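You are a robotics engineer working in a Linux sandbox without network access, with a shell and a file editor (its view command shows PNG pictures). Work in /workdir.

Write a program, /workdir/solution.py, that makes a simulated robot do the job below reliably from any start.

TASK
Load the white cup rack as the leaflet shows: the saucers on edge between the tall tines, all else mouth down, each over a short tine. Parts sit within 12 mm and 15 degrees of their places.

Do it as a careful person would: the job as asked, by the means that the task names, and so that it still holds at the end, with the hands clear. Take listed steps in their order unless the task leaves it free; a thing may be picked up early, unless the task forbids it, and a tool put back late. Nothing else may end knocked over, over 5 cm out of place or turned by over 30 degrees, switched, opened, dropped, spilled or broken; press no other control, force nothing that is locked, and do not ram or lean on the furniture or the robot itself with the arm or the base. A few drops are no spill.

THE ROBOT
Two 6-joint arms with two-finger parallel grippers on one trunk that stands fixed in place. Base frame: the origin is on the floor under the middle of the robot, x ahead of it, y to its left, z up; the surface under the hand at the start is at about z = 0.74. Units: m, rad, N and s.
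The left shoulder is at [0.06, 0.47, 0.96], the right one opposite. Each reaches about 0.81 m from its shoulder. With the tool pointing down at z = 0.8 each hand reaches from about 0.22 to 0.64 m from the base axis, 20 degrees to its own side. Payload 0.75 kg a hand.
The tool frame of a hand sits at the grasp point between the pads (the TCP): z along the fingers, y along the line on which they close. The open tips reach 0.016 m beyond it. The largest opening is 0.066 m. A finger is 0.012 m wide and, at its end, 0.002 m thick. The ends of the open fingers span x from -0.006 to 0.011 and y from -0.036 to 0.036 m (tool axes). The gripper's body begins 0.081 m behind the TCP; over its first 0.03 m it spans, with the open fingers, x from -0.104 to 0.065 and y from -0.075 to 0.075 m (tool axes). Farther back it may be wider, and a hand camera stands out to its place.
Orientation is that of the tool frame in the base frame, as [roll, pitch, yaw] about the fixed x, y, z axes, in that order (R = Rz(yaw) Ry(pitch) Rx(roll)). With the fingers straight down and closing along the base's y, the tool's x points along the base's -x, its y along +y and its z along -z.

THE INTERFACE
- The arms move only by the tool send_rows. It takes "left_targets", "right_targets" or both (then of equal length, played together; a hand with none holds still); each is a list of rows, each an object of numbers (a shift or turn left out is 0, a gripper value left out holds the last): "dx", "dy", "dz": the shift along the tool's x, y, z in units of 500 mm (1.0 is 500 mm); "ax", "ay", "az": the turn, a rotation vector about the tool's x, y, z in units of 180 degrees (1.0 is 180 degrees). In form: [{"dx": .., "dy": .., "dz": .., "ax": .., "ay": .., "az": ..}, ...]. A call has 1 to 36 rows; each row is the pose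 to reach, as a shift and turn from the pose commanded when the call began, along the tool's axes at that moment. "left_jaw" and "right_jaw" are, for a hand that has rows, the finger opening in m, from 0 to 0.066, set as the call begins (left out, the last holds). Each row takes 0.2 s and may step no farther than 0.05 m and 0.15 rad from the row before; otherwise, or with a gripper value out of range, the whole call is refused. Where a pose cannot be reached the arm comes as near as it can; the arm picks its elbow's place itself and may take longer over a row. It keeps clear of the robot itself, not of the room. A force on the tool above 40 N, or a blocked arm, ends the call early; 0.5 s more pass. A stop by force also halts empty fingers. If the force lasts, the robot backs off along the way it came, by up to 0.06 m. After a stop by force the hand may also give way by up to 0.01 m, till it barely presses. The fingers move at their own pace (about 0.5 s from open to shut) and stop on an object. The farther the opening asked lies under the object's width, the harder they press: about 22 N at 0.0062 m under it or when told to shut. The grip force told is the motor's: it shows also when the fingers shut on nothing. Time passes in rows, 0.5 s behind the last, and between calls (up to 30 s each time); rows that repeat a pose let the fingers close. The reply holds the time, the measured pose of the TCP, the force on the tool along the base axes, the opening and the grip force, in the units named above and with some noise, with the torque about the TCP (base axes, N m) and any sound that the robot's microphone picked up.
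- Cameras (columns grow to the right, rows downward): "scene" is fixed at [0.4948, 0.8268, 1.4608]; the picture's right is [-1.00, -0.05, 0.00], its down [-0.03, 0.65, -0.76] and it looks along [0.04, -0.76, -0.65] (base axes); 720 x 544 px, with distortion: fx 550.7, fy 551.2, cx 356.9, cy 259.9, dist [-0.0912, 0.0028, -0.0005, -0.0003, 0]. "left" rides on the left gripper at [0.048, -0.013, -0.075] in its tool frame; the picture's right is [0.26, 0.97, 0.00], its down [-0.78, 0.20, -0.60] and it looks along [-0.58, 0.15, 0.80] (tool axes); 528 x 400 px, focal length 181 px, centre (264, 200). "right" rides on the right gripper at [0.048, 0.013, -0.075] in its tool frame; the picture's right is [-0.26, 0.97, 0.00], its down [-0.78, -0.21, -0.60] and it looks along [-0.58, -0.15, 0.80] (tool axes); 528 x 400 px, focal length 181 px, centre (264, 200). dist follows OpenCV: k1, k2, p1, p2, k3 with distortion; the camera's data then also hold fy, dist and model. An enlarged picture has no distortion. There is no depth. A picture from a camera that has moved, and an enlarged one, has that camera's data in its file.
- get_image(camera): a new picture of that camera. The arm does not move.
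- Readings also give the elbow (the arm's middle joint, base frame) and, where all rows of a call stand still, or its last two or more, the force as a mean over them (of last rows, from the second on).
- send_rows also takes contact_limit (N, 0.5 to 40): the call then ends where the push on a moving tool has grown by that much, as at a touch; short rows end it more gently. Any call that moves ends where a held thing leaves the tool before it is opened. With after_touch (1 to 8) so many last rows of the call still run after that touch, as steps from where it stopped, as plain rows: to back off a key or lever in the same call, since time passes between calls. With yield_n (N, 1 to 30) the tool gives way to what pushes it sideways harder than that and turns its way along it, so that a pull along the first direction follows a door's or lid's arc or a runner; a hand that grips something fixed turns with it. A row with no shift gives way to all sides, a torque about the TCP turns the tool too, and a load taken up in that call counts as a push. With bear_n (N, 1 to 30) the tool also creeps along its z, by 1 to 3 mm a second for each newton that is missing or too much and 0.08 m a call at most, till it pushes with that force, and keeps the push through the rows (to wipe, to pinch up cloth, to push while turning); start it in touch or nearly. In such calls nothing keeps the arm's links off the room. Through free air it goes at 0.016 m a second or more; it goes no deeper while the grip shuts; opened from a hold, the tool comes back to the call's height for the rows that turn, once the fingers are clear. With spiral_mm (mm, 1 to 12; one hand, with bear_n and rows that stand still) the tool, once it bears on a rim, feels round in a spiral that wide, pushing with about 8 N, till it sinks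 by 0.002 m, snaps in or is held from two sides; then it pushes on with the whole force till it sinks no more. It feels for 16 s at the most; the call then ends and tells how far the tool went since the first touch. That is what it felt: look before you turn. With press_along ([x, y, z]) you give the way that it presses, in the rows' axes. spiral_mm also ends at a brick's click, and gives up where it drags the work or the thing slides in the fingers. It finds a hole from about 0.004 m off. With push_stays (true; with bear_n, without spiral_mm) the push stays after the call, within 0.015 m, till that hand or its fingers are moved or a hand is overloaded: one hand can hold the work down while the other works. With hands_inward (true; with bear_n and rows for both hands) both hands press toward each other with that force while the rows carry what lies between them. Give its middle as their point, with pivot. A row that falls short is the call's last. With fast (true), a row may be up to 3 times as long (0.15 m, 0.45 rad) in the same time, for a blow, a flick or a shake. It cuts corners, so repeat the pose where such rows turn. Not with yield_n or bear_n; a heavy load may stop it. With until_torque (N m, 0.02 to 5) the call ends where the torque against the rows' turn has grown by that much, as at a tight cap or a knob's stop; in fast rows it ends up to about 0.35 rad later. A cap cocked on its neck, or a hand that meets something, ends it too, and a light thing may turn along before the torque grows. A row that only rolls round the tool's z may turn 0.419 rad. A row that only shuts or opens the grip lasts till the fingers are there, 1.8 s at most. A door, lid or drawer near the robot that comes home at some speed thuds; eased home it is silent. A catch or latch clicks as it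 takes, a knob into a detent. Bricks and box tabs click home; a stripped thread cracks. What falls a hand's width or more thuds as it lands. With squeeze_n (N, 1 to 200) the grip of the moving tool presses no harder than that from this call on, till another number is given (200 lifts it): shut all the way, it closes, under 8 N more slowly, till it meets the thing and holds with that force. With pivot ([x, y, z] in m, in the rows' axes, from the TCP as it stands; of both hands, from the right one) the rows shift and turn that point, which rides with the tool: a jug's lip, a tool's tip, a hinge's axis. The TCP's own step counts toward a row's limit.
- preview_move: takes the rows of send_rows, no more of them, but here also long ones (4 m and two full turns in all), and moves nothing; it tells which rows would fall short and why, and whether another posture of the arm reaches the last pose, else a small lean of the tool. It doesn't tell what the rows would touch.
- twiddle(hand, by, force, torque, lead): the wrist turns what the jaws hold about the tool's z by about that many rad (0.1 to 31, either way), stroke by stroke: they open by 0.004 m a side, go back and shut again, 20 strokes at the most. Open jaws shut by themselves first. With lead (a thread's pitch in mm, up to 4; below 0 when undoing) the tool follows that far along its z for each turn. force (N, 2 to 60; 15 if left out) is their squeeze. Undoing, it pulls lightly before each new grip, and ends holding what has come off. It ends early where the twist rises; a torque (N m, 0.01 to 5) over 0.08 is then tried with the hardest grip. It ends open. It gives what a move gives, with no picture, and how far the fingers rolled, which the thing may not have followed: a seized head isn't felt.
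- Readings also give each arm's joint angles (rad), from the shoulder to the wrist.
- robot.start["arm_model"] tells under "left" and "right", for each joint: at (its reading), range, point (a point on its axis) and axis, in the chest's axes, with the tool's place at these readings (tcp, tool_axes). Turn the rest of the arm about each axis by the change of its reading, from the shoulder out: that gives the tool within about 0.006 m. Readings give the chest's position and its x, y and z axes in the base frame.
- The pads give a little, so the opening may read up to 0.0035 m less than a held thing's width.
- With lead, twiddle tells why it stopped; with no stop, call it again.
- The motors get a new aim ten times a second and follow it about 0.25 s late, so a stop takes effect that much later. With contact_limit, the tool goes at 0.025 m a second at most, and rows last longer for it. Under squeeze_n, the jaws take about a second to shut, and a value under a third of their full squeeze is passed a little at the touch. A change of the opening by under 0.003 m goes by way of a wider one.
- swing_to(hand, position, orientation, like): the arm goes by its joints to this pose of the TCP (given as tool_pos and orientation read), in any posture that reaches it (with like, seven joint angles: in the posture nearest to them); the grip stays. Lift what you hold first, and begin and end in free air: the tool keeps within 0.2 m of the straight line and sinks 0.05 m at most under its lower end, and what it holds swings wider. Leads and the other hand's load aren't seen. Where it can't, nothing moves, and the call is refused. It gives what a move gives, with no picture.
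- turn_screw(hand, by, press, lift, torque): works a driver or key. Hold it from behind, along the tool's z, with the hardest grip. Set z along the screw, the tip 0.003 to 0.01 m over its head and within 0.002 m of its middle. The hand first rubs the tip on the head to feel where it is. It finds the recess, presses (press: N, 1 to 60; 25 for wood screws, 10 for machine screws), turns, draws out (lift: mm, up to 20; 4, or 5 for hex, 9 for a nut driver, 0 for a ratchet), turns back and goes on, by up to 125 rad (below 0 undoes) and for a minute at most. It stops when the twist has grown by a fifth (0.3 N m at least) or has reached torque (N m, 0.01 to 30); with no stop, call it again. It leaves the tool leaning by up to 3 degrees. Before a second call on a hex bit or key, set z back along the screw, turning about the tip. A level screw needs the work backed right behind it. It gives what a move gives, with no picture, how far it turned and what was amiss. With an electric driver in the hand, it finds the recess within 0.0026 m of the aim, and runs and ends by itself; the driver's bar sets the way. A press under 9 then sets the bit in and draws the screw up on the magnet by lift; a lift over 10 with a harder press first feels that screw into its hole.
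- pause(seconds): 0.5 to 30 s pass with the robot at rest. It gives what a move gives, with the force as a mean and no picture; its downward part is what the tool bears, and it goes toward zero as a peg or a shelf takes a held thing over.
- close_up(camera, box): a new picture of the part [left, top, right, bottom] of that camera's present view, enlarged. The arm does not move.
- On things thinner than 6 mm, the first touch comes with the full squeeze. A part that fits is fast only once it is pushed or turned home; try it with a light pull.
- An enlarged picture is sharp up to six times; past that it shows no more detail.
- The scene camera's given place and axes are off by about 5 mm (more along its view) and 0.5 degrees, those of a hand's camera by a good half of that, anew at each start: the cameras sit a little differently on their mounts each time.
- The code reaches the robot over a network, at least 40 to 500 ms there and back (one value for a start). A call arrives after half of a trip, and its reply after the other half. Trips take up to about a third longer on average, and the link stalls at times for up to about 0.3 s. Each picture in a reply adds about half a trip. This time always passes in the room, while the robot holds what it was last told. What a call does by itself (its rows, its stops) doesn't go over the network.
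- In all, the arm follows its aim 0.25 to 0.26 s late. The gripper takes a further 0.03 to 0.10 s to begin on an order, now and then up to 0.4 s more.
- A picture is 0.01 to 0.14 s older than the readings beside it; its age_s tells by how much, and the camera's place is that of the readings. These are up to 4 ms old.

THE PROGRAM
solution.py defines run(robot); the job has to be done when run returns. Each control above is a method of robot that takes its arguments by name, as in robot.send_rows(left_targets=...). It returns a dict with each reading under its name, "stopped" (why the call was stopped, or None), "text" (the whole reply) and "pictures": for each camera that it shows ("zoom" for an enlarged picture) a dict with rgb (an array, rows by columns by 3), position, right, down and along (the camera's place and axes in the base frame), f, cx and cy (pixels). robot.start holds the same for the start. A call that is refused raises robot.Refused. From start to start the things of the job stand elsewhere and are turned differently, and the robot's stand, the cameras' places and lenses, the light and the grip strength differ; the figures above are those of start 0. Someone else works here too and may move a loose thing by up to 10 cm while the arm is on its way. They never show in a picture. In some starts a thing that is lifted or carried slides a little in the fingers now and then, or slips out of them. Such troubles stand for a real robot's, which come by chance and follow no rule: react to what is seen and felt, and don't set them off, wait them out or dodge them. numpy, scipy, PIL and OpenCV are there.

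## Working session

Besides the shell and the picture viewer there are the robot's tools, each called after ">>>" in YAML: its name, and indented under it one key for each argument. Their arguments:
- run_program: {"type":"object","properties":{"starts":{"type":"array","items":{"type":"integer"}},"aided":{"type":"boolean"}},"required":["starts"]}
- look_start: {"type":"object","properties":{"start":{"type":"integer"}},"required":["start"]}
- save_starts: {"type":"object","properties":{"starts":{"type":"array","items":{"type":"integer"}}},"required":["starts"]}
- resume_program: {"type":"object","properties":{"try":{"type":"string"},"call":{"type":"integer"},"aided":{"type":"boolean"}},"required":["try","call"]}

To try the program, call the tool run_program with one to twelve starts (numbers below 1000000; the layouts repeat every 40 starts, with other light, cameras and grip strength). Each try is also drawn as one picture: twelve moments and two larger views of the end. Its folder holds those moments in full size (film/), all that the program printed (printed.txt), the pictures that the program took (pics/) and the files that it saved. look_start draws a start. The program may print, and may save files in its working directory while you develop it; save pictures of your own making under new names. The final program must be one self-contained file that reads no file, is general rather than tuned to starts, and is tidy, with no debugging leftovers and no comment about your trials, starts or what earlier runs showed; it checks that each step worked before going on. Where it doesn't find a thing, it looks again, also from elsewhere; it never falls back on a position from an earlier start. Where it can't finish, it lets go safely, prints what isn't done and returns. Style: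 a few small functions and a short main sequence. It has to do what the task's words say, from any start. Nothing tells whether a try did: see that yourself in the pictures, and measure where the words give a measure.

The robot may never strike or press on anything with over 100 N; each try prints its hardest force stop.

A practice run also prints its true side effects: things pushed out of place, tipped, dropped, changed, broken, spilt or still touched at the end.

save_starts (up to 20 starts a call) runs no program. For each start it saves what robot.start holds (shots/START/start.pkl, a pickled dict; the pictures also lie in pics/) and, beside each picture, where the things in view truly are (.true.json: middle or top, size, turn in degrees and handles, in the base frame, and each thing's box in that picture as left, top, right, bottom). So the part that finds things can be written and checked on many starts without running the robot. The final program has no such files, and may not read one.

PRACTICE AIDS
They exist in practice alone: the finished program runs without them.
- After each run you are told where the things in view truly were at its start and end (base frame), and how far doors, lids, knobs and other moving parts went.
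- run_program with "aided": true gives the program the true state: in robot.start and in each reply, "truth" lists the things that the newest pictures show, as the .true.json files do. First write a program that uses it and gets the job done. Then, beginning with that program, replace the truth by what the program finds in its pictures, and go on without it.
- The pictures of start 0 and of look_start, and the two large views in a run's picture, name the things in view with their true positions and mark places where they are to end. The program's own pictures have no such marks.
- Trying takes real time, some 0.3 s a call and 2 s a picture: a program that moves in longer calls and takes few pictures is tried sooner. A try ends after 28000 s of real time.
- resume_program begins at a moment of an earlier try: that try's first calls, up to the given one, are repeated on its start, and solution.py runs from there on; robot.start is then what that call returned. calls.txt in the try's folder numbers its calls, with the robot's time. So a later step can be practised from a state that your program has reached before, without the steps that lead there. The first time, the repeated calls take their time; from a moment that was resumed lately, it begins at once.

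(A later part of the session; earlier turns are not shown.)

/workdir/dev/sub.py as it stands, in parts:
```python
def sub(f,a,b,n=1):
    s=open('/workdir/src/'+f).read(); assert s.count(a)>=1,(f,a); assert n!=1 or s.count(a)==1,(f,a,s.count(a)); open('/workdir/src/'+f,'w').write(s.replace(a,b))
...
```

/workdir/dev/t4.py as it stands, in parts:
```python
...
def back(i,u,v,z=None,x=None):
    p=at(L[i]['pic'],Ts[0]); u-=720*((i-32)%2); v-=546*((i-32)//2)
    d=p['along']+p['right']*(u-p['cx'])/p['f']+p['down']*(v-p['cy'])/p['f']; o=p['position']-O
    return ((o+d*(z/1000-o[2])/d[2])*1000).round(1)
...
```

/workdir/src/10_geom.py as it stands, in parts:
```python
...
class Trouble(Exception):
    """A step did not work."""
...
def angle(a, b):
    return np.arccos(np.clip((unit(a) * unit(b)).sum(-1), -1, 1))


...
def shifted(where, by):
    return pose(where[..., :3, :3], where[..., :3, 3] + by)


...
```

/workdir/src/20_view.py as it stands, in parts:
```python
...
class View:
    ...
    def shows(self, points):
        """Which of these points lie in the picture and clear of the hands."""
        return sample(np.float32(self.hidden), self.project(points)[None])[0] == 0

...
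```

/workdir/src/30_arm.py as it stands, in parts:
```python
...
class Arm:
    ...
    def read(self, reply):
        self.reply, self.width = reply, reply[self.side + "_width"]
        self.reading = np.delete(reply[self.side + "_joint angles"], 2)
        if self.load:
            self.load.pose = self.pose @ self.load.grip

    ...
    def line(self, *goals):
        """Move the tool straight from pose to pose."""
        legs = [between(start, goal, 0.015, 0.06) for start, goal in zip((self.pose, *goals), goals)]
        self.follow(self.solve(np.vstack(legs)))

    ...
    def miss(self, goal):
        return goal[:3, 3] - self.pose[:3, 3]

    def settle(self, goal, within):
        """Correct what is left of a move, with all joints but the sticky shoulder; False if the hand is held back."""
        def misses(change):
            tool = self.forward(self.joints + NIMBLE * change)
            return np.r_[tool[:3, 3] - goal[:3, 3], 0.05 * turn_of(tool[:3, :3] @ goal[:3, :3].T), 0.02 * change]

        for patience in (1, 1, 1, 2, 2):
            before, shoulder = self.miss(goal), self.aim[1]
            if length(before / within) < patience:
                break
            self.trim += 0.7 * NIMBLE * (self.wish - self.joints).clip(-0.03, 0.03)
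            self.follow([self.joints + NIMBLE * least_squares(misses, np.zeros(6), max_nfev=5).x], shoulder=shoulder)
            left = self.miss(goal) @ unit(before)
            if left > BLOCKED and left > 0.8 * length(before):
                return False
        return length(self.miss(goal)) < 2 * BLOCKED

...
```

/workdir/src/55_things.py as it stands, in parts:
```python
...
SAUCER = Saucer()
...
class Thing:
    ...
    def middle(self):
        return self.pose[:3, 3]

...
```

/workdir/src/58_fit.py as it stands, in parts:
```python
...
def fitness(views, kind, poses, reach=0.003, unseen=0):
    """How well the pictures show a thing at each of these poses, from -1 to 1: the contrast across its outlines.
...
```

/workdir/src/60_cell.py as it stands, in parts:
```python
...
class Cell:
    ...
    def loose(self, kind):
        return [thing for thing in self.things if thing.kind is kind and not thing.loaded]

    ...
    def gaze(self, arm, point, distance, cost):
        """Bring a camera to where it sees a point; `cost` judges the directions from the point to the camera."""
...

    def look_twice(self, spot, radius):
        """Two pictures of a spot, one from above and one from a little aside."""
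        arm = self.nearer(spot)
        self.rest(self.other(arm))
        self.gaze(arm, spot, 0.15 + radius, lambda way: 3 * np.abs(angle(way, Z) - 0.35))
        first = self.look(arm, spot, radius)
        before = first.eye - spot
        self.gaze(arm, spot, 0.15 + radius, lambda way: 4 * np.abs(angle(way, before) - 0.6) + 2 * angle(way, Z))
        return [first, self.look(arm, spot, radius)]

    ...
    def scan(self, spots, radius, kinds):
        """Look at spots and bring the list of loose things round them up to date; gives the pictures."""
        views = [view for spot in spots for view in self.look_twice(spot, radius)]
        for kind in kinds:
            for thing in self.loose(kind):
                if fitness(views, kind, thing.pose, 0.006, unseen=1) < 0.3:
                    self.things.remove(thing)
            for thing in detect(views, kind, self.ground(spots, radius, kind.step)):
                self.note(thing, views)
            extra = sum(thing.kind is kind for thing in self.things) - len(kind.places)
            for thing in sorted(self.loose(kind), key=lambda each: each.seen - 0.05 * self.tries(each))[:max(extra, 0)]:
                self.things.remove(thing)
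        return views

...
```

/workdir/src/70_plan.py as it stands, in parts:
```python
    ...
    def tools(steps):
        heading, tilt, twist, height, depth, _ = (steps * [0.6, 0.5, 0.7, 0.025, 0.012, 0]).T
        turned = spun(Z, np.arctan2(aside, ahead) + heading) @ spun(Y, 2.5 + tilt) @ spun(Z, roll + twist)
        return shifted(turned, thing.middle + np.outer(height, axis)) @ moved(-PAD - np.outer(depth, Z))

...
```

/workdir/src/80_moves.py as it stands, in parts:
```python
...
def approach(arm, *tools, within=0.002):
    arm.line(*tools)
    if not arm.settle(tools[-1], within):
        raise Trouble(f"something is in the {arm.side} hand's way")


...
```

```bash
cd /workdir && cat src/80_moves.py src/90_main.py
```

```text
# ---------------------------------------------------------------- picking, handing over and putting

def approach(arm, *tools, within=0.002):
    arm.line(*tools)
    if not arm.settle(tools[-1], within):
        raise Trouble(f"something is in the {arm.side} hand's way")


def short_of(thing, grip):
    """The tool's pose on its way to a grip when the fingertips are a centimetre short of the thing."""
    return backed(thing.pose @ grip, 0.026 - apply(inverse(grip), thing.kind.hull)[:, 2].min())


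def over(thing, grip):
    """The tool's pose on its way down to a grip when the fingertips are a centimetre above the thing."""
    near, top = backed(thing.pose @ grip, CLEAR), apply(thing.pose, thing.kind.hull)[:, 2].max()
    return shifted(near, max(0, top + 0.01 - apply(near, 0.016 * Z)[2]) * Z)


def holds(arm, kind):
    return kind.narrowest < arm.width < kind.release


def check_hold(arm):
    if not holds(arm, arm.load.kind):
        raise Trouble(f"the {arm.load.kind.name} has left the {arm.side} hand")


def close_on(arm, thing):
    """Shut the fingers on a thing and make sure by their opening that they have it as planned."""
    arm.jaw(0, 6)
    grip = thing.kind.seated(inverse(arm.pose) @ thing.pose)
    if not thing.kind.well_held(arm.width, grip):
        raise Trouble(f"the {arm.side} hand did not get a good hold of the {thing.kind.name}")
    arm.load, thing.grip = thing, grip


def check_grip(cell, holder):
    """See how a thing sits in the fingers: with the hand's own camera and, till it is clear, from side after side."""
    thing, other, (_, closing, fingers) = holder.load, cell.other(holder), holder.pose[:3, :3].T
    middle, views = apply(holder.pose, thing.grip[:3, 3]), []

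    def cost(way):
        return (5 * (0.7 - np.abs(way @ closing)).clip(0) + 4 * (angle(way, fingers) - 2).clip(0)
                + 3 * np.abs(angle(way, Z) - 1.2) + sum(8 * shortfall(angle(way, view.eye - middle), 1.2)
                                                        for view in views[1:]))

    for _ in range(3):
        before = holder.pose
        cell.gaze(other, middle, 0.22, cost)
        check_hold(holder)
        for view in views:
            view.pose = holder.pose @ inverse(before) @ view.pose  # the holder may have sagged since
        views += [cell.look(arm, middle, thing.kind.radius + 0.04) for arm in [holder, other][bool(views):]]
        thing.pose = either_way(views, thing.kind, holder.pose, thing.grip)
        if fitness(views, thing.kind, thing.pose) > 0.37 + 0.05 * apart(thing.pose, holder.pose @ thing.grip):
            break
    thing.grip = inverse(holder.pose) @ thing.pose
    return views


def pick(cell, thing, onward):
    """Look closely at a thing and lift it."""
    kind, cell.tried = thing.kind, np.vstack([cell.tried, thing.middle])
    views = cell.scan(thing.middle[None], 0.11, [kind, *NEIGHBOURS.get(kind, [])])
    thing = min(cell.loose(kind), key=lambda each: length(each.middle - thing.middle) - 0.1 * each.seen, default=None)
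    if thing is None or fitness(views, kind, thing.pose) < kind.seen:
        raise Trouble(f"the {kind.name} is not where it was")
    way, arm = pick_stance(cell, thing, onward), cell.nearer(thing.middle)
    if not way:
        raise (Trouble if cell.tries(thing) < 4 else Hopeless)(f"the {kind.name} cannot be reached")
    grip = inverse(thing.pose) @ way[1]
    cell.rest(cell.other(arm))
    cell.travel(arm, shifted(over(thing, grip), 0.03 * Z), way[2])
    for _ in range(3):
        approach(arm, over(thing, grip), within=0.004)
        view, before = cell.look(arm, thing.middle, kind.radius + 0.035), thing.middle
        thing.pose = refine(views + [view] if kind is SAUCER else [view], kind, thing.pose,
                            [0.006, 0.006, 0.003 * (kind is SAUCER)], 0.1 * Z, stay=0.03)
        if fitness([view], kind, thing.pose, unseen=0.5) < 0.27:
            raise Trouble(f"the {kind.name} has been moved")
        if length(thing.middle - before) < 0.003:
            break
    approach(arm, backed(thing.pose @ grip, CLEAR), thing.pose @ grip)
    close_on(arm, thing)
    cell.take_away(thing)
    arm.line(shifted(arm.pose, ABOVE * Z))
    check_hold(arm)


def hand_over(cell, holder, place, onward):
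    """Offer a thing to the other hand, which takes it unless it has slid so that it has to be offered anew."""
    thing, taker, options = holder.load, cell.other(holder), next_grips(cell, holder, place, onward)
    offer = (meeting(cell, holder, meeting_poses(cell), options[:12], 0.025)
             or meeting(cell, holder, meeting_poses(cell), options[::3], 0.018))
    if not offer:
        raise Trouble("the hands cannot meet")
    cell.rest(taker)
    cell.travel(holder, offer[0])
    check_grip(cell, holder)
    offer = meeting(cell, holder, holder.pose[None], next_grips(cell, holder, place, onward), 0.012)
    if offer:
        grip, way_out = offer[1], backed(short_of(thing, inverse(thing.grip)), 0.02)
        cell.travel(taker, backed(short_of(thing, grip), 0.025), thing.kind.opening)
        approach(taker, short_of(thing, grip), within=0.003)
        approach(taker, thing.pose @ grip)
        close_on(taker, thing)
        holder.load = None
        holder.jaw(thing.kind.opening)
        holder.line(way_out)
        cell.rest(holder)


def let_go(cell, arm):
    """Open the fingers a little and take them out of the way."""
    thing, way_out = arm.load, shifted(backed(arm.pose, CLEAR), np.outer([0, 0.055], Z))
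    cell.make_way(arm, way_out)
    cell.things.append(thing)
    arm.load = None
    arm.jaw(min(arm.width + 0.013, OPEN))
    arm.line(*way_out)


def verify(cell, views, thing, place):
    """Note where the pictures show a thing that should be at a place, and tell whether it is."""
    views = [view.without([apply(other.pose, other.kind.hull) for other in cell.things if other is not thing
                           and length(other.middle - view.eye) < length(thing.middle - view.eye)]) for view in views]
    ends = np.array([refine(views, thing.kind, place, *size, stay=0.05) for size in ((0.004, 0.06), (0.016, 0.25))])
    seen = fitness(views, thing.kind, ends, unseen=0.2)
    thing.pose, thing.seen = ends[np.argmax(seen - 0.05 * apart(ends, place))], seen.max()
    thing.loaded = sits_at(thing, place) and thing.seen > 0.8 * thing.kind.seen
    return thing.loaded


def confirm(cell, views, thing, place):
    """Whether a thing is at a place, by these pictures or else by new ones."""
    return verify(cell, views, thing, place) or verify(cell, cell.look_twice(place[:3, 3], 0.09), thing, place)


def put(cell, arm, place):
    """Lower the thing in a hand to a place and let go, unless it has slid so that it has to change hands again."""
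    thing, kind = arm.load, arm.load.kind
    cell.rest(cell.other(arm))
    cell.travel(arm, shifted(put_stances(cell, arm, place)[0][1], ABOVE * Z))
    check_grip(cell, arm)
    tools = [tool for _, tool, _ in put_stances(cell, arm, place)]
    turns = [length(turn_of(tool[:3, :3] @ arm.pose[:3, :3].T)) for tool in tools]
    if min(turns, default=1) < 0.3:
        way_in = shifted(tools[np.argmin(turns)], kind.way_in)
        cell.watch_rack(cell.other(arm))
        cell.make_way(arm, way_in)
        for tool in way_in:
            approach(arm, tool, within=[0.0015, 0.0015, 0.003])
        cell.watch_rack(cell.other(arm))
        let_go(cell, arm)
        if not confirm(cell, [cell.look(each, thing.middle, kind.radius + 0.04) for each in cell.arms], thing, place):
            raise Trouble(f"the {kind.name} is not at its place")


def set_aside(cell, arm):
    """Set the thing in a hand down on a free bit of the mat."""
    thing, kind = arm.load, arm.load.kind
    spots = apply(cell.mat, grid((-0.12, -0.04, 0.04, 0.12), arm.sign * np.array([0.27, 0.33, 0.39]), [0.002]))
    poses, room = pairs(moved(spots), kind.set_down(np.array([each[0] for each, _, _ in kind.rests]))), cell.room(arm)
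    poses = poses[room(apply(shifted(poses, 0.02 * Z), kind.surface)) > 0.012]
    ways = len(poses) and stances(arm, cell.room(*cell.arms), poses, inverse(thing.grip)[None], 0, kind.release)
    if not ways:
        raise Trouble(f"there is no room to set the {kind.name} down")
    cell.travel(arm, shifted(ways[0][1], ABOVE * Z))
    approach(arm, ways[0][1])
    let_go(cell, arm)

# ---------------------------------------------------------------- the job

USUAL = {SAUCER: [(0.09, 0.33)], CUP: [(-0.07, 0.33)],  # where to look first, in the mat's frame
         GLASS: [(-0.06, -0.4), (0.16, -0.42), (0.2, -0.2)], EGG_CUP: [(-0.08, -0.33)]}
EVERYWHERE = grid((-0.07, 0.15), (0.45, 0.22, 0, -0.22, -0.45))


def look_for(cell, kind, spots):
    cell.scan(apply(cell.mat, np.c_[spots, [0.03] * len(spots)]), 0.18, [kind, *NEIGHBOURS.get(kind, [])])


def explore(cell):
    """Find all things at the outset, looking from other sides if need be, so that the hands can keep clear of them."""
    for attempt, kind in product(range(3), KINDS):
        cell.unrest = attempt
        if len(cell.loose(kind)) < len(kind.places):
            with suppress(Trouble):
                look_for(cell, kind, USUAL[kind])


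def survey(cell, kind):
    """Look for loose things of a kind: where they usually are and where one fell, else all over the table."""
    look_for(cell, kind, USUAL[kind])
    if cell.fallen:
        look_for(cell, kind, cell.fallen)
    for spot in EVERYWHERE:
        if not cell.loose(kind):
            look_for(cell, kind, [spot])
    if not cell.loose(kind):
        raise Hopeless(f"no {kind.name} is to be seen")


def back_off(cell, arm):
    """Take a hand that is close to something up or back, whichever gives it more room."""
    room = cell.room(arm)
    ways = [between(arm.pose, out, 0.02, 1) for out in (shifted(arm.pose, 0.07 * Z), backed(arm.pose, 0.07))]
    ways = [way for way in ways if arm.ease(*way) > -0.1]
    if ways and room(arm.points(arm.joints, arm.width, arm.load)) < 0.025:
        arm.line(max(ways, key=lambda way: room(arm.points(arm.solve(way), arm.width, arm.load)).sum())[-1])


def recover(cell):
    """After a trouble: forget loads that are gone, and bring the hands back into free air."""
    for arm in cell.arms:
        arm.jaw(0 if arm.load else min(arm.width + 0.012, OPEN))
        if arm.load and not holds(arm, arm.load.kind):
            arm.load, cell.fallen = None, [apply(inverse(cell.mat), arm.pose[:3, 3])[:2]]
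    for arm in sorted(cell.arms, key=lambda arm: arm.load is not None):
        with suppress(Trouble):
            back_off(cell, arm)
    for arm in cell.arms:
        if not arm.load:
            cell.rest(arm)
        elif arm.astray:
            arm.confirm_aim()


def next_thing(cell, kind, onward):
    """The loose thing that is seen best and costs least; one behind the rack goes while a hand still gets across."""
    def cost(thing):
        way, (ahead, aside, _) = pick_stance(cell, thing, onward), apply(inverse(cell.rack), thing.middle)
        if not way:
            return 99 + cell.tries(thing)
        return ((0 if ahead > 0.14 and abs(aside) < 0.2 else way[0] + 5) + 2 * cell.tries(thing)
                + 30 * shortfall(thing.seen, kind.seen + 0.2))
    return min(cell.loose(kind), key=cost)


def advance(cell, kind, place):
    """Take the next step toward having a thing of a kind at a place."""
    holder, onward = next((arm for arm in cell.arms if arm.load), None), route(cell, kind, place)
    if not holder and not cell.loose(kind):
        survey(cell, kind)
    elif not holder:
        pick(cell, next_thing(cell, kind, onward), onward)
    elif holder.load.kind is not kind:
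        set_aside(cell, holder)
    elif next_grips(cell, holder, place, onward):
        hand_over(cell, holder, place, onward)
    else:
        put(cell, holder, place)


def load(cell, kind, place):
    """Bring a thing of a kind to a place in the rack, in several attempts if need be."""
    for attempt in range(10):
        cell.unrest = 0.3 * attempt
        try:
            if attempt:
                recover(cell)
            if attempt and not any(arm.load for arm in cell.arms):
                survey(cell, kind)
            for _ in range(9):
                if cell.filled(place):
                    return
                advance(cell, kind, cell.rack @ place)
        except Hopeless as trouble:
            return print(trouble)
        except Trouble as trouble:
            print(trouble)


def inspect(cell):
    """Look whether all that was put into the rack is still at its place."""
    for kind in KINDS:
        places = cell.rack @ kind.places
        views = cell.look_twice(places[:, :3, 3].mean(0), 0.12)
        for thing, place in product(cell.things, places):
            if thing.loaded and sits_at(thing, place):
                confirm(cell, views, thing, place)


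def missing(cell):
    return [(kind, place) for kind in KINDS for place in kind.places if not cell.filled(place)]


def clear_hands(cell):
    recover(cell)
    for arm in cell.arms:
        if arm.load:
            set_aside(cell, arm)
        cell.rest(arm)


def run(robot):
    try:
        cell = Cell(both_arms(robot))
    except Trouble as trouble:
        return print(f"not done: the rack is not loaded, as {trouble}")
    explore(cell)
    for _ in range(2):
        for kind, place in missing(cell):
            load(cell, kind, place)
        try:
            clear_hands(cell)
            inspect(cell)
            clear_hands(cell)
        except Trouble as trouble:
            print(trouble)
        if not missing(cell):
            break
    for kind, _ in missing(cell):
        print(f"not done: a place for one {kind.name} is not filled")
```

```bash
cd /workdir && cat dev/sub.py && cat > /tmp/ed.py <<'EOF'
exec(open('dev/sub.py').read())
sub('30_arm.py', '''    def settle(self, goal, within):
        """Correct what is left of a move, with all joints but the sticky shoulder; False if the hand is held back."""
        def misses(change):
''', '''    def settle(self, goal, within, sag=0):
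        """Correct what is left of a move, with all joints but the sticky shoulder; False if the hand is held back.

        The hand may stay below its goal by up to `sag`."""
        goal = shifted(goal, -self.miss(goal)[2].clip(0, sag) * Z)

        def misses(change):
''')
sub('80_moves.py', '''def approach(arm, *tools, within=0.002):
    arm.line(*tools)
    if not arm.settle(tools[-1], within):''', '''def approach(arm, *tools, within=0.002, sag=0):
    arm.line(*tools)
    if not arm.settle(tools[-1], within, sag):''')
EOF
grep -n "way_in" src/*.py; sed -n 1,200p src/55_things.py
```

```text
def sub(f,a,b,n=1):
    s=open('/workdir/src/'+f).read(); assert s.count(a)>=1,(f,a); assert n!=1 or s.count(a)==1,(f,a,s.count(a)); open('/workdir/src/'+f,'w').write(s.replace(a,b))
def cut(f,a,b,new):
    s=open('/workdir/src/'+f).read(); i=s.index(a); j=s.index(b,i) if b else len(s); open('/workdir/src/'+f,'w').write(s[:i]+new+s[j:])
src/55_things.py:21:    `way_in` the shifts from a place through which it is lowered there, `leeway` the angles by which it may be askew
src/55_things.py:45:    way_in = [(0, 0, 0.075), (0, 0, 0.03), (0, 0, 0.001)]
src/55_things.py:91:    way_in = [(0, 0.006, 0.09), (0, 0.006, 0.058), (0, -0.002, 0.046), (0, -0.002, 0.025), (0, 0, 0.001)]
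src/80_moves.py:150:        way_in = shifted(tools[np.argmin(turns)], kind.way_in)
src/80_moves.py:152:        cell.make_way(arm, way_in)
src/80_moves.py:153:        for tool in way_in:

# ---------------------------------------------------------------- the things

SLOPE = 0.215  # of a saucer's rim


class Leaflet:
    """The board that leans behind the rack; its frame lies at the middle of its foot."""
    hull = apply(spun(Y, 0.495), grid([0], (-0.21, 0.21), (0, 0.303)))
    surface = apply(spun(Y, 0.495), box([0, -0.21, 0], [0.012, 0.21, 0.303], 0.006))

    @staticmethod
    def votes(view, poses, reach):
        return Outline(view, Leaflet.hull, poses, reach).contrast(paper)


class Kind:
    """A sort of thing, round about the z axis of its frame, which points from its middle to its mouth.

    `grips` are tool poses in that frame and `grip_costs` tell how poor they are. `places` are its poses in the rack,
    `way_in` the shifts from a place through which it is lowered there, `leeway` the angles by which it may be askew
    then. `rests` are the ways in which it may stand or lie: poses, by how much these may be turned, and how likely
    that is. From a fitness of `seen` up it counts as found."""

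    def __init__(self, name, colour, profile, places, pads, costs):
        self.name, self.colour, self.places = name, colour, places
        self.radii, self.heights = np.array(profile).T / 1000
        self.radius, self.height = self.radii.max(), np.ptp(self.heights)
        self.hull = np.vstack([ring(24) * r + Z * h for r, h in zip(self.radii, self.heights)])
        corners = np.column_stack([np.r_[0, self.radii, 0], np.pad(self.heights, 1, "edge")])
        section = np.vstack([segment(a, b, 0.006)[1:] for a, b in zip(corners, corners[1:])])
        self.surface = np.vstack([ring(int(r / 0.0009) + 1) * r + Z * h for r, h in section])
        self.grips, self.grip_costs = pairs(pads, spun(Z, [0, np.pi]) @ moved(-PAD)), np.repeat(costs, 2)

    def set_down(self, poses):
        """These poses, raised till the thing rests on the plane z = 0."""
        return shifted(poses, np.outer(-apply(poses, self.hull)[..., 2].min(1), Z))


class Beaker(Kind):
    """Held across its body, from any side and at one of three heights."""
    step, opening, narrowest, seen, leeway = 0.01, OPEN, 0.025, 0.3, [0]
    rests = [(spun(Y, [0]), 0, 0.04), (spun(Y, [np.pi]), 0, -0.02)] + [
        (spun(Z, headings) @ spun(Y, 1.47), 0.3 * Z, 0) for headings in circle(12).reshape(4, 3)]
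    way_in = [(0, 0, 0.075), (0, 0, 0.03), (0, 0, 0.001)]

    def __init__(self, name, colour, profile, heights, tines):
        places = [frame([x / 1000, y / 1000, 0.008 + profile[-1][1] / 1000], -Z, Y) for x, y in tines]
        slant, height = grid(np.linspace(0, np.pi, 13), heights).T
        pads = frame(np.outer(height / 1000, Z), -Z, Y) @ spun(Y, slant)
        beyond = (heights[1] - height) * np.cos(slant)
        super().__init__(name, colour, profile, places, pads, 0.3 * (height != heights[1]) + 0.05 * beyond.clip(0))
        self.release = 2 * self.radius + 0.004

    def contrast(self, outline):
        return outline.contrast(self.colour)

    def votes(self, view, poses, reach):
        outline = Outline(view, self.hull, poses, reach)
        return np.hstack([self.contrast(outline)] + ([outline.edge()] if reach <= FINE else []))

    def well_held(self, width, grip):
        return abs(width - 2 * np.interp(apply(inverse(grip), PAD)[2], self.heights, self.radii) - 0.001) < 0.006

    @staticmethod
    def seated(grips):
        """Poses in the tool's frame as the fingers set them: in their middle and square to them."""
        return frame(grips[..., :3, 3] * (X + Z), grips[..., :3, 2] * (X + Z), grips[..., :3, 1])


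class Glass(Beaker):
    """Its hollow shows through it, above a thick foot."""
    seen = 0.42
    hollow = np.vstack([ring(24) * 0.0145 - 0.0195 * Z, ring(24) * 0.021 + 0.03 * Z])

    def votes(self, view, poses, reach):
        inner = [self.contrast(Outline(view, self.hollow, poses, reach))] if reach <= FINE else []
        return np.hstack([super().votes(view, poses, reach), *inner])

    def contrast(self, outline):
        inside, outside = outline.beside(glassy, -outline.reach), outline.beside(glassy, outline.reach)
        on_grey, on_wood, woodier = inside - outside
        return np.where((outside[2] > 0.37) & (woodier > -0.4), on_wood, on_grey)


class Saucer(Kind):
    """Pinched at its sloping rim. It is white but for the rim's edge and a band round its well."""
    step, opening, narrowest, release, seen, leeway = 0.005, 0.022, 0.002, 0.016, 0.3, [0, -0.09, 0.09]
    well, foot = ring(24) * 0.0445 + 0.0043 * Z, ring(24) * 0.025 - 0.007 * Z
    rests = [(spun(Z, [0, -0.2, 0.2]) @ spun(X, np.pi / 2), 0.07, 0)]
    way_in = [(0, 0.006, 0.09), (0, 0.006, 0.058), (0, -0.002, 0.046), (0, -0.002, 0.025), (0, 0, 0.001)]
    pinch = frame([0.041, 0, 0.0016], [-1, 0, -SLOPE], Z)

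    def __init__(self):
        slant = np.radians(np.arange(-45, 46, 15))
        super().__init__("saucer", teal, [(30, -7), (57.5, 4), (57.5, 7)],
                         [frame([0.0743, y / 1000, 0.069], -Y, X) for y in SLOTS], self.pinch @ spun(Y, slant),
                         1.5 * slant ** 2)

    def votes(self, view, poses, reach):
        middle, axis = poses[:, :3, 3], poses[:, :3, 2]
        sight = unit(view.eye - middle - 0.007 * axis)
        front = (sight * axis).sum(1, keepdims=True)
        near = view.project(middle + 0.1 * (sight - front * axis)) - view.project(middle)
        rim, whole, inner = (Outline(view, hull, poses, reach) for hull in (
            self.hull[24:], self.hull, self.well if np.median(front) > 0 else self.foot))
        votes = [(2 * rim.contrast(teal, inside=0.0015), rim.faces(near) | (front > 0.1)),
                 (-inner.contrast(teal, outside=0.003), front > 0.25)]
        if reach > FINE:
            votes += [(whole.contrast(white), ~whole.faces(near) & (front < 0))]
        else:
            votes += [(whole.edge(), True), (inner.edge(), front < -0.5)]
        return np.hstack([np.where(shown, vote, np.nan) for vote, shown in votes])

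    def set_down(self, poses):
        return shifted(super().set_down(poses), 0.005 * Z)  # the stand holds it off the mat

    def well_held(self, width, grip):
        return 0.003 < width < 0.0053  # on the foot the fingers stay farther apart

    @staticmethod
    def seated(grips):
        """Poses in the tool's frame as the fingers set them: the rim's slope flat between the pads."""
        inward, up = (grips[..., :3, 3] - PAD) * (X + Z), np.sign(grips[..., 1:2, 2]) * Y
        return frame(PAD + inward + 0.0068 * up, up - SLOPE * unit(inward), grips[..., :3, 1])


SAUCER = Saucer()
CUP = Beaker("espresso cup", teal, [(21, -27), (25.5, 0), (27.5, 27)], (-10, 2, 14), grid((-33, -99), (53.5, 141.5)))
GLASS = Glass("shot glass", glassy, [(16.8, -30), (23, 30)], (-13, 0, 13), grid((99, 33), (-65, -142)))
EGG_CUP = Beaker("egg cup", yellow, [(18.4, -22), (23.4, 22)], (-8, 1, 10), grid((-33, -99), (-65, -142)))
NEIGHBOURS = {SAUCER: [CUP], GLASS: [EGG_CUP]}
KINDS = SAUCER, CUP, GLASS, EGG_CUP  # in the leaflet's order


class Thing:
    """One thing: its pose, and its pose in the tool's frame while it is held."""

    def __init__(self, kind, where, seen):
        self.kind, self.pose, self.seen, self.grip, self.loaded = kind, where, seen, None, False

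    @property
    def middle(self):
        return self.pose[:3, 3]

    @property
    def underside(self):
        return apply(self.pose, self.kind.hull)[:, 2].min()
```

```bash
cd /workdir && cat src/58_fit.py
```

```text
# ---------------------------------------------------------------- finding things by their outlines

def fitness(views, kind, poses, reach=0.003, unseen=0):
    """How well the pictures show a thing at each of these poses, from -1 to 1: the contrast across its outlines.

    The more of them is hidden, the nearer this comes to `unseen`."""
    votes = np.tanh(np.hstack([kind.votes(view, np.reshape(poses, (-1, 4, 4)), reach) for view in views]))
    doubt = 0.2 * len(views) * samples(reach)
    return (np.nansum(votes, 1) + doubt * unseen) / (np.isfinite(votes).sum(1) + doubt)


def apart(poses, other):
    """How far poses of a round thing are from another one; a centimetre or 15 degrees count as 1."""
    return length(poses[..., :3, 3] - other[:3, 3]) / 0.01 + angle(poses[..., :3, 2], other[:3, 2]) / 0.26


def refine(views, kind, guess, shift, spin, axes=np.eye(3), stay=0):
    """The pose near a guess that suits the pictures best, sought so far along and about the given axes.

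    Each step `apart` from the guess has to gain `stay`."""
    def poses(steps):
        return pose(turn(steps[:, 3:] * spin @ axes.T) @ guess[:3, :3], guess[:3, 3] + steps[:, :3] * shift @ axes.T)

    def cost(steps, reach):
        return stay * apart(poses(steps), guess) - fitness(views, kind, poses(steps), reach)

    return poses(descend(cost, np.geomspace(np.clip(0.6 * np.max(shift), 0.003, 0.012), 0.0007, 10).clip(0.0015)))[0]


def peaks(poses, scores, count, gap):
    """The best of some poses, no two of them nearer to each other than a gap."""
    for _ in range(count):
        best = poses[scores.argmax()]
        scores = np.where(apart(poses, best) < gap, -9, scores)
        yield best


def in_hand(views, kind, tool, grip):
    """The pose of a thing in a tool's fingers; it may have slid and swung since it sat as `grip` tells."""
    slides, swings = grid(*[np.linspace(-0.028, 0.028, 15)] * 2) @ [X, Z], spun(Y, np.linspace(-0.6, 0.6, 11))
    guess, rough = tool @ kind.seated(grip), tool @ kind.seated(pairs(moved(PAD + slides), swings @ moved(-PAD) @ grip))
    starts = [guess, *peaks(rough, fitness(views, kind, rough, FINE) - 0.02 * apart(rough, guess), 3, 1)]
    ends = np.array([refine(views, kind, start, [0.004, 0.002, 0.004], [0.03, 0.08, 0.03], tool[:3, :3], 0.02)
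                     for start in starts] + [refine(views, kind, guess, 0.008, 0.12)])
    return ends[np.argmax(fitness(views, kind, ends, 0.002) - 0.02 * apart(ends, guess))]


def either_way(views, kind, tool, grip):
    """As `in_hand`, but allowing that a glass was taken the other way round than it seemed to lie."""
    grips = [grip] + [pose(turn(np.pi * Y) @ grip[:3, :3], grip[:3, 3])] * (kind is GLASS)
    ends = np.array([in_hand(views, kind, tool, each) for each in grips])
    return ends[np.argmax(fitness(views, kind, ends) - 0.08 * np.arange(len(ends)))]


def at_rest(views, kind, spot):
    """The thing that stands or lies at a spot, in the way that suits the pictures best."""
    near, found = moved(spot + grid(*[np.linspace(-1, 1, 5) * kind.step] * 2, [0])), []
    for guesses, spin, likely in kind.rests:
        rough = pairs(near, kind.set_down(guesses))
        scores = fitness(views, kind, rough, 0.006)
        if scores.max() > 0.25 or not found:
            where = refine(views, kind, rough[scores.argmax()], [0.007, 0.007, 0.004], spin)
            found.append((fitness(views, kind, where)[0] + likely, where))
    where = refine(views, kind, max(found, key=lambda each: each[0])[1], 0.004, 0.15, stay=0.05)
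    return Thing(kind, where, fitness(views, kind, where)[0])


def detect(views, kind, spots):
    """Things of a kind that rest at or between these spots of a surface."""
    rough = pairs(moved(spots), kind.set_down(np.array([each[0] for each, _, _ in kind.rests[:4]])))
    scores = np.hstack([fitness(views, kind, part, 0.009) for part in np.array_split(rough, len(rough) // 3000 + 1)])
    things = []
    while scores.max() > 0.3 and len(things) < 9:
        spot = spots[scores.argmax() * len(spots) // len(rough)]
        things.append(at_rest(views, kind, spot))
        for middle in (spot, things[-1].middle):
            scores[length(rough[:, :2, 3] - middle[:2]) < 0.033] = -1
    return [thing for thing in things if thing.seen > kind.seen
            and max(view.shows(apply(thing.pose, kind.hull)).mean() for view in views) > 0.6]


def find_leaflet(views, rack):
    spots = grid(np.arange(0.18, 0.45, 0.02), np.arange(-0.3, 0.3, 0.02), [-0.008])
    rough = rack @ pairs(moved(spots), spun(Z, np.linspace(-0.6, 0.6, 9)))
    views = [view for view in views if view.holds(view.project(apply(rack, [0.33, 0, 0.1])))]
    return refine(views, Leaflet, rough[fitness(views, Leaflet, rough, 0.02).argmax()], [0.02, 0.02, 0], 0.1 * Z)
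```

```bash
cd /workdir && cat >> /tmp/ed.py <<'EOF'
sub('80_moves.py', '''            approach(arm, tool, within=[0.0015, 0.0015, 0.003])''', '''            approach(arm, tool, within=[0.0015, 0.0015, 0.003], sag=0.01)''')
sub('60_cell.py', '''    def look_twice(self, spot, radius):
        """Two pictures of a spot, one from above and one from a little aside."""''', '''    def look_twice(self, spot, radius, edge_on=0):
        """Two pictures of a spot, one from above and one from a little aside; `edge_on` favours a look along x."""''')
sub('60_cell.py', '''        self.gaze(arm, spot, 0.15 + radius, lambda way: 4 * np.abs(angle(way, before) - 0.6) + 2 * angle(way, Z))
''', '''        self.gaze(arm, spot, 0.15 + radius,
                  lambda way: 4 * np.abs(angle(way, before) - 0.6) + 2 * angle(way, Z) + edge_on * np.abs(way[:, 1]))
''')
sub('60_cell.py', '''for view in self.look_twice(spot, radius)]
        for kind in kinds:
            for thing in self.loose(kind):
                if fitness(views, kind, thing.pose, 0.006, unseen=1) < 0.3:
''', '''for view in self.look_twice(spot, radius, edge_on=3 * (SAUCER in kinds))]
        for kind in kinds:
            for thing in self.loose(kind):
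                showing = [view for view in views if view.shows(thing.middle[None])]
                if showing and fitness(showing, kind, thing.pose, 0.006, unseen=1) < 0.3:
''')
sub('80_moves.py', '''    if thing is None or fitness(views, kind, thing.pose) < kind.seen:
        raise Trouble(f"the {kind.name} is not where it was")
''', '''    if thing:
        thing.seen = fitness(views, kind, thing.pose)[0]
    if not thing or thing.seen < kind.seen:
        raise Trouble(f"the {kind.name} is not where it was")
''')
sub('80_moves.py', '''        if fitness([view], kind, thing.pose, unseen=0.5) < 0.27:
''', '''        thing.seen = fitness([view], kind, thing.pose, unseen=0.5)[0]
        if thing.seen < 0.27:
''')
EOF
python3 /tmp/ed.py && diff -r src bak/src_025; cat src/[1-9]*.py | awk 'length>120'; cat dev/rec.py; cat dev/mk.sh dev/full.py
```

```text
diff -r src/30_arm.py bak/src_025/30_arm.py
139,144c139,140
<     def settle(self, goal, within, sag=0):
<         """Correct what is left of a move, with all joints but the sticky shoulder; False if the hand is held back.
< 
<         The hand may stay below its goal by up to `sag`."""
<         goal = shifted(goal, -self.miss(goal)[2].clip(0, sag) * Z)
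< 
---
>     def settle(self, goal, within):
>         """Correct what is left of a move, with all joints but the sticky shoulder; False if the hand is held back."""
diff -r src/60_cell.py bak/src_025/60_cell.py
100,101c100,101
<     def look_twice(self, spot, radius, edge_on=0):
<         """Two pictures of a spot, one from above and one from a little aside; `edge_on` favours a look along x."""
---
>     def look_twice(self, spot, radius):
>         """Two pictures of a spot, one from above and one from a little aside."""
107,108c107
<         self.gaze(arm, spot, 0.15 + radius,
<                   lambda way: 4 * np.abs(angle(way, before) - 0.6) + 2 * angle(way, Z) + edge_on * np.abs(way[:, 1]))
---
>         self.gaze(arm, spot, 0.15 + radius, lambda way: 4 * np.abs(angle(way, before) - 0.6) + 2 * angle(way, Z))
135c134
<         views = [view for spot in spots for view in self.look_twice(spot, radius, edge_on=3 * (SAUCER in kinds))]
---
>         views = [view for spot in spots for view in self.look_twice(spot, radius)]
138,139c137
<                 showing = [view for view in views if view.shows(thing.middle[None])]
<                 if showing and fitness(showing, kind, thing.pose, 0.006, unseen=1) < 0.3:
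---
>                 if fitness(views, kind, thing.pose, 0.006, unseen=1) < 0.3:
diff -r src/80_moves.py bak/src_025/80_moves.py
4c4
< def approach(arm, *tools, within=0.002, sag=0):
---
> def approach(arm, *tools, within=0.002):
6c6
<     if not arm.settle(tools[-1], within, sag):
---
>     if not arm.settle(tools[-1], within):
68,70c68
<     if thing:
<         thing.seen = fitness(views, kind, thing.pose)[0]
<     if not thing or thing.seen < kind.seen:
---
>     if thing is None or fitness(views, kind, thing.pose) < kind.seen:
83,84c81
<         thing.seen = fitness([view], kind, thing.pose, unseen=0.5)[0]
<         if thing.seen < 0.27:
---
>         if fitness([view], kind, thing.pose, unseen=0.5) < 0.27:
157c154
<             approach(arm, tool, within=[0.0015, 0.0015, 0.003], sag=0.01)
---
>             approach(arm, tool, within=[0.0015, 0.0015, 0.003])

# ---- development recorder
import builtins, io, pickle, time, traceback, resource
T0 = time.time()
np.set_printoptions(precision=4, suppress=True, linewidth=200)
OUT = io.StringIO(); LOG = []; KEEP = dict(snap={}, fits=[]); R = [None]
def print(*a): builtins.print('%4d' % (R[0].n if R[0] else 0), *a, file=OUT)
def diff(A, B): return np.r_[(B[:3, 3] - A[:3, 3]) * 1000, np.degrees(turn_of(B[:3, :3] @ A[:3, :3].T))].round(1)
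class Rec:
    def __init__(s, robot): s.r, s.start, s.Refused, s.n, s.truth, s.t = robot, robot.start, robot.Refused, 0, robot.start.get('truth'), 0; R[0] = s
    def __getattr__(s, name):
        def call(**kw):
            out = getattr(s.r, name)(**kw); s.n += 1
            s.truth = out.get('truth'); s.t = out.get('t', s.t)
            snd = [l for l in out['text'].split('\n') if any(w in l.lower() for w in ('sound', 'thud', 'heard', 'left the', 'slip'))]
            if snd: print('   TEXT', str(snd)[:200])
            LOG.append((name, {k: v for k, v in kw.items() if 'targets' not in k}, {k: v for k, v in out.items() if k != 'pictures'})); return out
        return call
def recorded(main):
    def run(robot):
        try: main(Rec(robot))
        except Exception: print(traceback.format_exc())
        print('end t %.0f cpu %.0f rss %.0f wall %.0f' % (R[0].t, time.process_time(), resource.getrusage(0).ru_maxrss / 1024, time.time() - T0))
        open('out.txt', 'w').write(OUT.getvalue())
        pickle.dump(dict(log=LOG, start=robot.start, keep=KEEP), open('log.pkl', 'wb'))
    return run
def mm(v): return (np.asarray(v) * 1000).round(1)
def deg(a): return int(round(np.degrees(a)))
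def truth_near(kind, point):
    c = [t for t in R[0].truth or [] if t['name'].endswith(kind.name)]
    if not c or 'fix' not in KEEP: return None
    t = min(c, key=lambda t: length(apply(KEEP['fix'], t['centre']) - point))
    return dict(t, at=apply(KEEP['fix'], t['centre']))
def vs_truth(kind, P, tool=None):
    t = truth_near(kind, P[:3, 3])
    if t is None: return 'no truth'
    d = t['at'] - P[:3, 3]
    return 'true-est %s%s tilt true %d est %d yaw %d' % (mm(d if tool is None else d @ tool[:3, :3]), '' if tool is None else '(tool)', t['tilt'], deg(angle(P[:3, 2], Z)), t['yaw'])
def grip_text(thing):
    g = inverse(thing.grip); p = apply(g, PAD)
    if thing.kind is SAUCER: return 'r%.0f z%.1f slant %d lean %d' % (1000 * length(p[:2]), 1000 * p[2], deg(angle(g[:3, 2] * [1, 1, 0], -p * [1, 1, 0])), deg(np.arcsin(g[2, 2])))
    return 'phi %d h %.0f off %.1f' % (deg(angle(g[:3, 2], -Z)), 1000 * p[2], 1000 * length(p[:2]))
def wrap(owner, name, before=None, after=None):
    f = owner[name] if isinstance(owner, dict) else getattr(owner, name)
    def g(*a, **k):
        memo = None
        try: memo = before(*a, **k) if before else None
        except Exception: print('RECBUG', traceback.format_exc()[-300:])
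        r = f(*a, **k)
        try: after and after(r, memo, *a)
        except Exception: print('RECBUG', traceback.format_exc()[-300:])
        return r
    owner.__setitem__(name, g) if isinstance(owner, dict) else setattr(owner, name, g)
G = globals()
def snapshot(cell):
    KEEP['snap'][R[0].n] = dict(arms=[{k: np.copy(getattr(a, k)) for k in ('offset', 'mount', 'told_mount', 'aim', 'way', 'trim', 'wish', 'astray')} for a in cell.arms],
        cell={k: v for k, v in vars(cell).items() if k not in ('arms', 'things')}, fix=KEEP.get('fix'),
        things=[dict(vars(t), kind=KINDS.index(t.kind)) for t in cell.things], loads=[a.load and dict(vars(a.load), kind=KINDS.index(a.load.kind)) for a in cell.arms])
def restore(robot, run, n):
    D = pickle.load(open('/workdir/runs/%s/log.pkl' % run, 'rb')); now = robot.start; S = D['keep']['snap'][n]
    robot.start = D['start']; cell = Cell.__new__(Cell); cell.arms = both_arms(robot); robot.n = n
    def thing(d): t = Thing.__new__(Thing); vars(t).update(d, kind=KINDS[d['kind']]); return t
    for a, d, l in zip(cell.arms, S['arms'], S['loads']): vars(a).update(d); a.read(now); a.load = l and thing(l)
    vars(cell).update(S['cell']); cell.things = [thing(d) for d in S['things']]; KEEP['fix'] = S['fix']; CELL[0] = cell; KEEP.update(rack=cell.rack, cal=D['keep']['cal'])
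    return cell
def after_cell(r, m, cell, arms):
    sau = [t['centre'] for t in R[0].start.get('truth') or [] if 'saucer' in t['name']]
    KEEP.update(rack=cell.rack, cal={a.side: (a.offset, a.mount, a.told_mount) for a in arms})
    if sau:
        KEEP['fix'] = cell.rack @ inverse(pose(np.eye(3), [sau[0][0] - .090, max(t[1] for t in sau) - .399, MAT]))
    print('rack', mm(cell.rack[:3, 3]), 'leaflet', mm(apply(inverse(cell.rack), cell.leaflet[:3, 3])), 't %.0f' % R[0].t); snapshot(cell)
wrap(Cell, '__init__', after=after_cell)
wrap(View, '__init__', after=lambda r, m, v, p: setattr(v, 'n', R[0].n))
def keep_fit(tag, views, kind, *poses):
    KEEP['fits'].append((R[0].n, tag, KINDS.index(kind) if kind in KINDS else -1, [(v.n, v.pose, v.focal, v.centre, np.packbits(v.hidden)) for v in views], poses))
def after_scan(r, m, cell, spots, radius, kinds):
    print('scan', *['%s %s %.2f t%d;' % (t.kind.name[-5:], mm(apply(inverse(cell.rack), t.middle)).round(), t.seen, deg(angle(t.pose[:3, 2], Z))) for t in cell.loose(kinds[0])])
    keep_fit('scan', r, kinds[0], *[t.pose for t in cell.loose(kinds[0])])
wrap(Cell, 'scan', after=after_scan)
def before_load(cell, kind, place): snapshot(cell); print('==== load', kind.name, mm(place[:3, 3]), 't %.0f' % R[0].t)
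wrap(G, 'load', before_load)
wrap(G, 'close_on', lambda arm, thing: print('  before closing', arm.side, vs_truth(thing.kind, thing.pose, arm.pose)),
     lambda r, m, arm, thing: print('  closed', arm.side, 'w %.1f' % (1000 * arm.width), grip_text(thing), 'tool tilt', deg(angle(arm.pose[:3, 2], -Z)), vs_truth(thing.kind, arm.pose @ thing.grip, arm.pose)))
def after_check(views, guess, cell, arm):
    t = arm.load; d = diff(inverse(arm.pose) @ guess, t.grip)
    print('  check', arm.side, 'w %.1f' % (1000 * arm.width), 'moved', d, grip_text(t), 'fit %.2f' % fitness(views, t.kind, t.pose)[0], vs_truth(t.kind, t.pose, arm.pose))
    keep_fit('check', views, t.kind, guess, t.pose)
wrap(G, 'check_grip', lambda cell, arm: arm.pose @ arm.load.grip, after_check)
wrap(G, 'hand_over', lambda cell, *a: (snapshot(cell), print(' handover')))
wrap(G, 'put', lambda cell, *a: (snapshot(cell), print(' put')))
def after_refine(r, m, views, kind, guesses, *a):
    if sys._getframe(2).f_code.co_name == 'pick':
        print('  refined', diff(guesses, r), 'fit %.2f' % fitness(views, kind, r)[0], vs_truth(kind, r)); keep_fit(sys._getframe(2).f_code.co_name, views, kind, guesses, r)
import sys
def after_verify(r, m, cell, views, t, place):
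    print('  verified' if t.loaded else '  NOT THERE', t.kind.name[-5:], diff(place, t.pose), 'fit %.2f' % t.seen, vs_truth(t.kind, t.pose)); keep_fit('verify', views, t.kind, place, t.pose)
wrap(G, 'verify', after=after_verify)
wrap(G, 'inspect', lambda cell: (snapshot(cell), print('==== inspect t %.0f' % R[0].t)))
wrap(G, 'let_go', lambda cell, arm: print('  letting go', vs_truth(arm.load.kind, arm.pose @ arm.load.grip)))
wrap(G, 'refine', after=after_refine)
def after_settle(r, first, arm, tool, *a):
    KEEP.setdefault('settle', []).append((R[0].n - first[0], first[1], diff(tool, arm.pose), arm.joints, arm.way))
    if length(diff(tool, arm.pose)[:3]) > 4.5: print('    approach missed', first[1][:3], diff(tool, arm.pose), 'force', arm.reply[arm.side + '_force'], 'q2 %.2f' % arm.joints[2])
wrap(Arm, 'settle', lambda arm, tool, *a: (R[0].n, diff(tool, arm.pose)), after_settle)
KNOWN = []; CELL = [None]
def watch(out):
    cell = CELL[0]
    for t in out.get('truth') or []:
        p = np.array(t['centre'])
        if t['name'] in ('leaflet', 'grey work board', 'cup rack') and not any(n == t['name'] for n, q in KNOWN): KNOWN.append((t['name'], p))
        if any(n == t['name'] and length(p - q) < 0.004 for n, q in KNOWN): continue
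        if cell and any(a.load and length(a.pose[:3, 3] - p) < 0.08 or length(np.array(out.get(a.side + '_tool_pos', [9, 9, 9])) - p) < 0.08 and a.load for a in cell.arms): continue
        KNOWN.append((t['name'], p))
        if cell and 'fix' in KEEP:
            q = apply(KEEP['fix'], p)
            if min(length(apply(cell.rack, np.array(k.places)[:, :3, 3]) - q).min() for k in KINDS) > 0.008:
                print('   MOVED', t['name'], mm(apply(inverse(cell.rack), q)).round(), 'tilt', t['tilt'], 'tools at', [int(1000 * length(a.pose[:3, 3] - q)) for a in cell.arms])
wrap(Arm, 'read', after=lambda r, m, arm, reply: watch(reply))
wrap(G, 'explore', lambda cell, *a: CELL.__setitem__(0, cell), lambda r, m, cell: print('explored', [len(cell.loose(k)) for k in KINDS], 't %.0f' % R[0].t))
wrap(Cell, 'make_way', lambda cell, arm, tools: R[0].n, lambda r, n, *a: R[0].n > n and print('  made way'))
def after_stands(r, m, views, rack):
    keep_fit('rack', views, None, rack)
    if not r or len(views) > 2: print('   rack view', len(views), r, diff(KEEP['rack'], rack))
wrap(G, 'stands_at', after=after_stands)
#!/bin/bash
# usage: mk.sh experiment.py  -> solution.py = src modules + recorder + experiment
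cd /workdir; cat src/[1-9]*.py dev/rec.py "$@" > solution.py; python3 -m py_compile solution.py && wc -l solution.py
run = recorded(run)
```

```bash
cd /workdir && export OMP_NUM_THREADS=1 OPENBLAS_NUM_THREADS=1 && cp -r src bak/src_026 && (time python3 dev/kin.py 5) 2>&1 | tail -30 && dev/mk.sh dev/full.py
```

```text
Traceback (most recent call last):
  File "/workdir/dev/kin.py", line 62, in <module>
    for s in sys.argv[1:]: dry(int(s))
                           ~~~^^^^^^^^
  File "/workdir/dev/kin.py", line 57, in dry
    load(cell,kind,place); ok=cell.filled(place); print(s,kind.name[-5:],'ok' if ok else 'FAIL','%.0fs'%(time.process_time()-t),*TXT)
    ~~~~^^^^^^^^^^^^^^^^^
  File "/workdir/src/90_main.py", line 97, in load
    advance(cell, kind, cell.rack @ place)
    ~~~~~~~^^^^^^^^^^^^^^^^^^^^^^^^^^^^^^^
  File "/workdir/src/90_main.py", line 76, in advance
    pick(cell, next_thing(cell, kind, onward), onward)
    ~~~~^^^^^^^^^^^^^^^^^^^^^^^^^^^^^^^^^^^^^^^^^^^^^^
  File "/workdir/dev/kin.py", line 22, in h
    r=g(*a,**k); f(r,*a); return r
  File "/workdir/src/80_moves.py", line 66, in pick
    views = cell.scan(thing.middle[None], 0.11, [kind, *NEIGHBOURS.get(kind, [])])
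  File "/workdir/src/60_cell.py", line 138, in scan
    showing = [view for view in views if view.shows(thing.middle[None])]
                                         ^^^^^^^^^^
AttributeError: type object 'V' has no attribute 'shows'

real	0m1.802s
user	0m1.707s
sys	0m0.092s
1721 solution.py
```

```bash
cd /workdir && cat dev/kin.py
```

```text
"""kinematic dry run of the planner: python3 kin.py starts..."""
import sys,time,traceback
exec(open('/workdir/dev/lib.py').read())
N=dict(rows=0,calls=0)
def send(self,poses,jaw=None):
    N['rows']+=len(poses); N['calls']+=1
    self.reading=self.aim.copy()
    if self.load: self.load.pose=self.pose@self.load.grip
    if jaw is not None: self.width=jaw if jaw>0 else (.0045 if CUR[0] is SAUCER else 2*CUR[0].radius-.005)
Arm.send=send; Arm.lead=lambda self,q:q.copy(); Arm.settle=lambda *a,**k:True; Arm.confirm_aim=lambda s:None; in_hand=either_way=lambda v,k,T,g:T@g; Beaker.well_held=Saucer.well_held=lambda *a:True
Cell.look=lambda *a:type('V',(),dict(pose=a[1].pose@a[1].mount,eye=(a[1].pose@a[1].mount)[:3,3],without=lambda p:None)); Cell.watch_rack=lambda *a:None
refine=lambda views,kind,g,*a,**k:g
fitness=lambda *a,**k:np.array([1.])
detect=lambda *a:[]
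LEAF={0:(.25,-.0435,-12),2:(.273,0,14),5:(.266,-.025,3),9:(.269,.095,-2),13:(.279,.131,-20),24:(.277,.016,6),26:(.256,0,1),27:(.273,-.01,10),31:(.2615,.068,13),32:(.258,-.062,0),38:(.227,.071,5)}
CUR=[None]; TXT=[]; FARS=pickle.load(open('/workdir/dev/far.pkl','rb'))
def phi(kind,g):
    z=g[:3,2]; return '%d/%d'%(np.degrees(angle(z,-Z)),1000*apply(g,PAD)[2]) if kind is not SAUCER else '%d'%np.degrees(angle(z*[1,1,0],-apply(g,PAD)*[1,1,0]))
def wrap(name,f):
    g=globals()[name]
    def h(*a,**k):
        r=g(*a,**k); f(r,*a); return r
    globals()[name]=h
def on_close(r,arm,thing): TXT.append('%s%s@%d e%.2f'%(arm.side[0],phi(thing.kind,inverse(thing.grip)),np.degrees(angle(arm.pose[:3,2],-Z)),arm.joints[2]))
wrap('close_on',on_close)
LAST=[None]
def on_st(r,arm,room,where,grips,costs,opening,*a):
    if r: LAST[0]=(r[0][0],1000*room(arm.points(arm.solve(r[0][1]),opening)),np.degrees(angle(r[0][1][:3,2],-Z)))
wrap('stances',on_st)
PICK=[None]
wrap('pick_stance',lambda r,*a:PICK.__setitem__(0,r))
wrap('pick',lambda r,*a:TXT.append('(c%.1f w%d)'%(PICK[0][0],1000*PICK[0][2])))
wrap('meeting',lambda r,*a:r is None and TXT.append('NOMEET%s'%a[-1]))
wrap('put',lambda r,*a:TXT.append('put(c%.1f f%d t%d e%.2f)'%(*LAST[0],a[1].joints[2])))
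def dry(s,kinds=KINDS):
    global calibrate,find_leaflet
    rack=moved(data.rack_centre(s)+[.002,0,0]); st=data.start(s); rng=np.random.default_rng(s)
    calibrate=lambda arms:(rack,[]); l=LEAF.get(s,(.3,.05,0)); find_leaflet=lambda *a:rack@pose(turn(np.radians(l[2])*Z),[l[0],l[1],-.008])
    arms=both_arms(Fake(st))
    for a in arms: a.swing(a.solve(resting(a)))
    cell=Cell(arms)
    for t in data.things(s):
        if t['name']=='cup rack': continue
        k=KINDS_BY[t['name']]; c=np.array(t['centre'])
        R=turn(np.pi/2*X) if k is SAUCER else np.eye(3) if t['tilt']<30 else turn((rng.normal()*.1+(0 if c[0]-rack[0,3]>.2 else -1.57))*Z)@turn(1.47*Y)
        P=pose(R,c)
        if s in FARS and k is GLASS and length((rack@FARS[s])[:3,3]-c)<.02: P=rack@FARS[s]
        cell.things.append(Thing(k,P,.6))
    t0=time.process_time()
    for kind in KINDS:
        CUR[0]=kind
        for place in kind.places:
            if not cell.loose(kind): continue
            TXT.clear(); t=time.process_time()
            if kind not in kinds:
                th=cell.loose(kind)[0]; th.pose=cell.rack@place; th.loaded=True; continue
            load(cell,kind,place); ok=cell.filled(place); print(s,kind.name[-5:],'ok' if ok else 'FAIL','%.0fs'%(time.process_time()-t),*TXT)
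        for a in arms: cell.rest(a)
    inspect(cell); clear_hands(cell)
    print(s,'cpu %.0f'%(time.process_time()-t0),N); N.update(rows=0,calls=0)
if __name__=='__main__':
    for s in sys.argv[1:]: dry(int(s))
```

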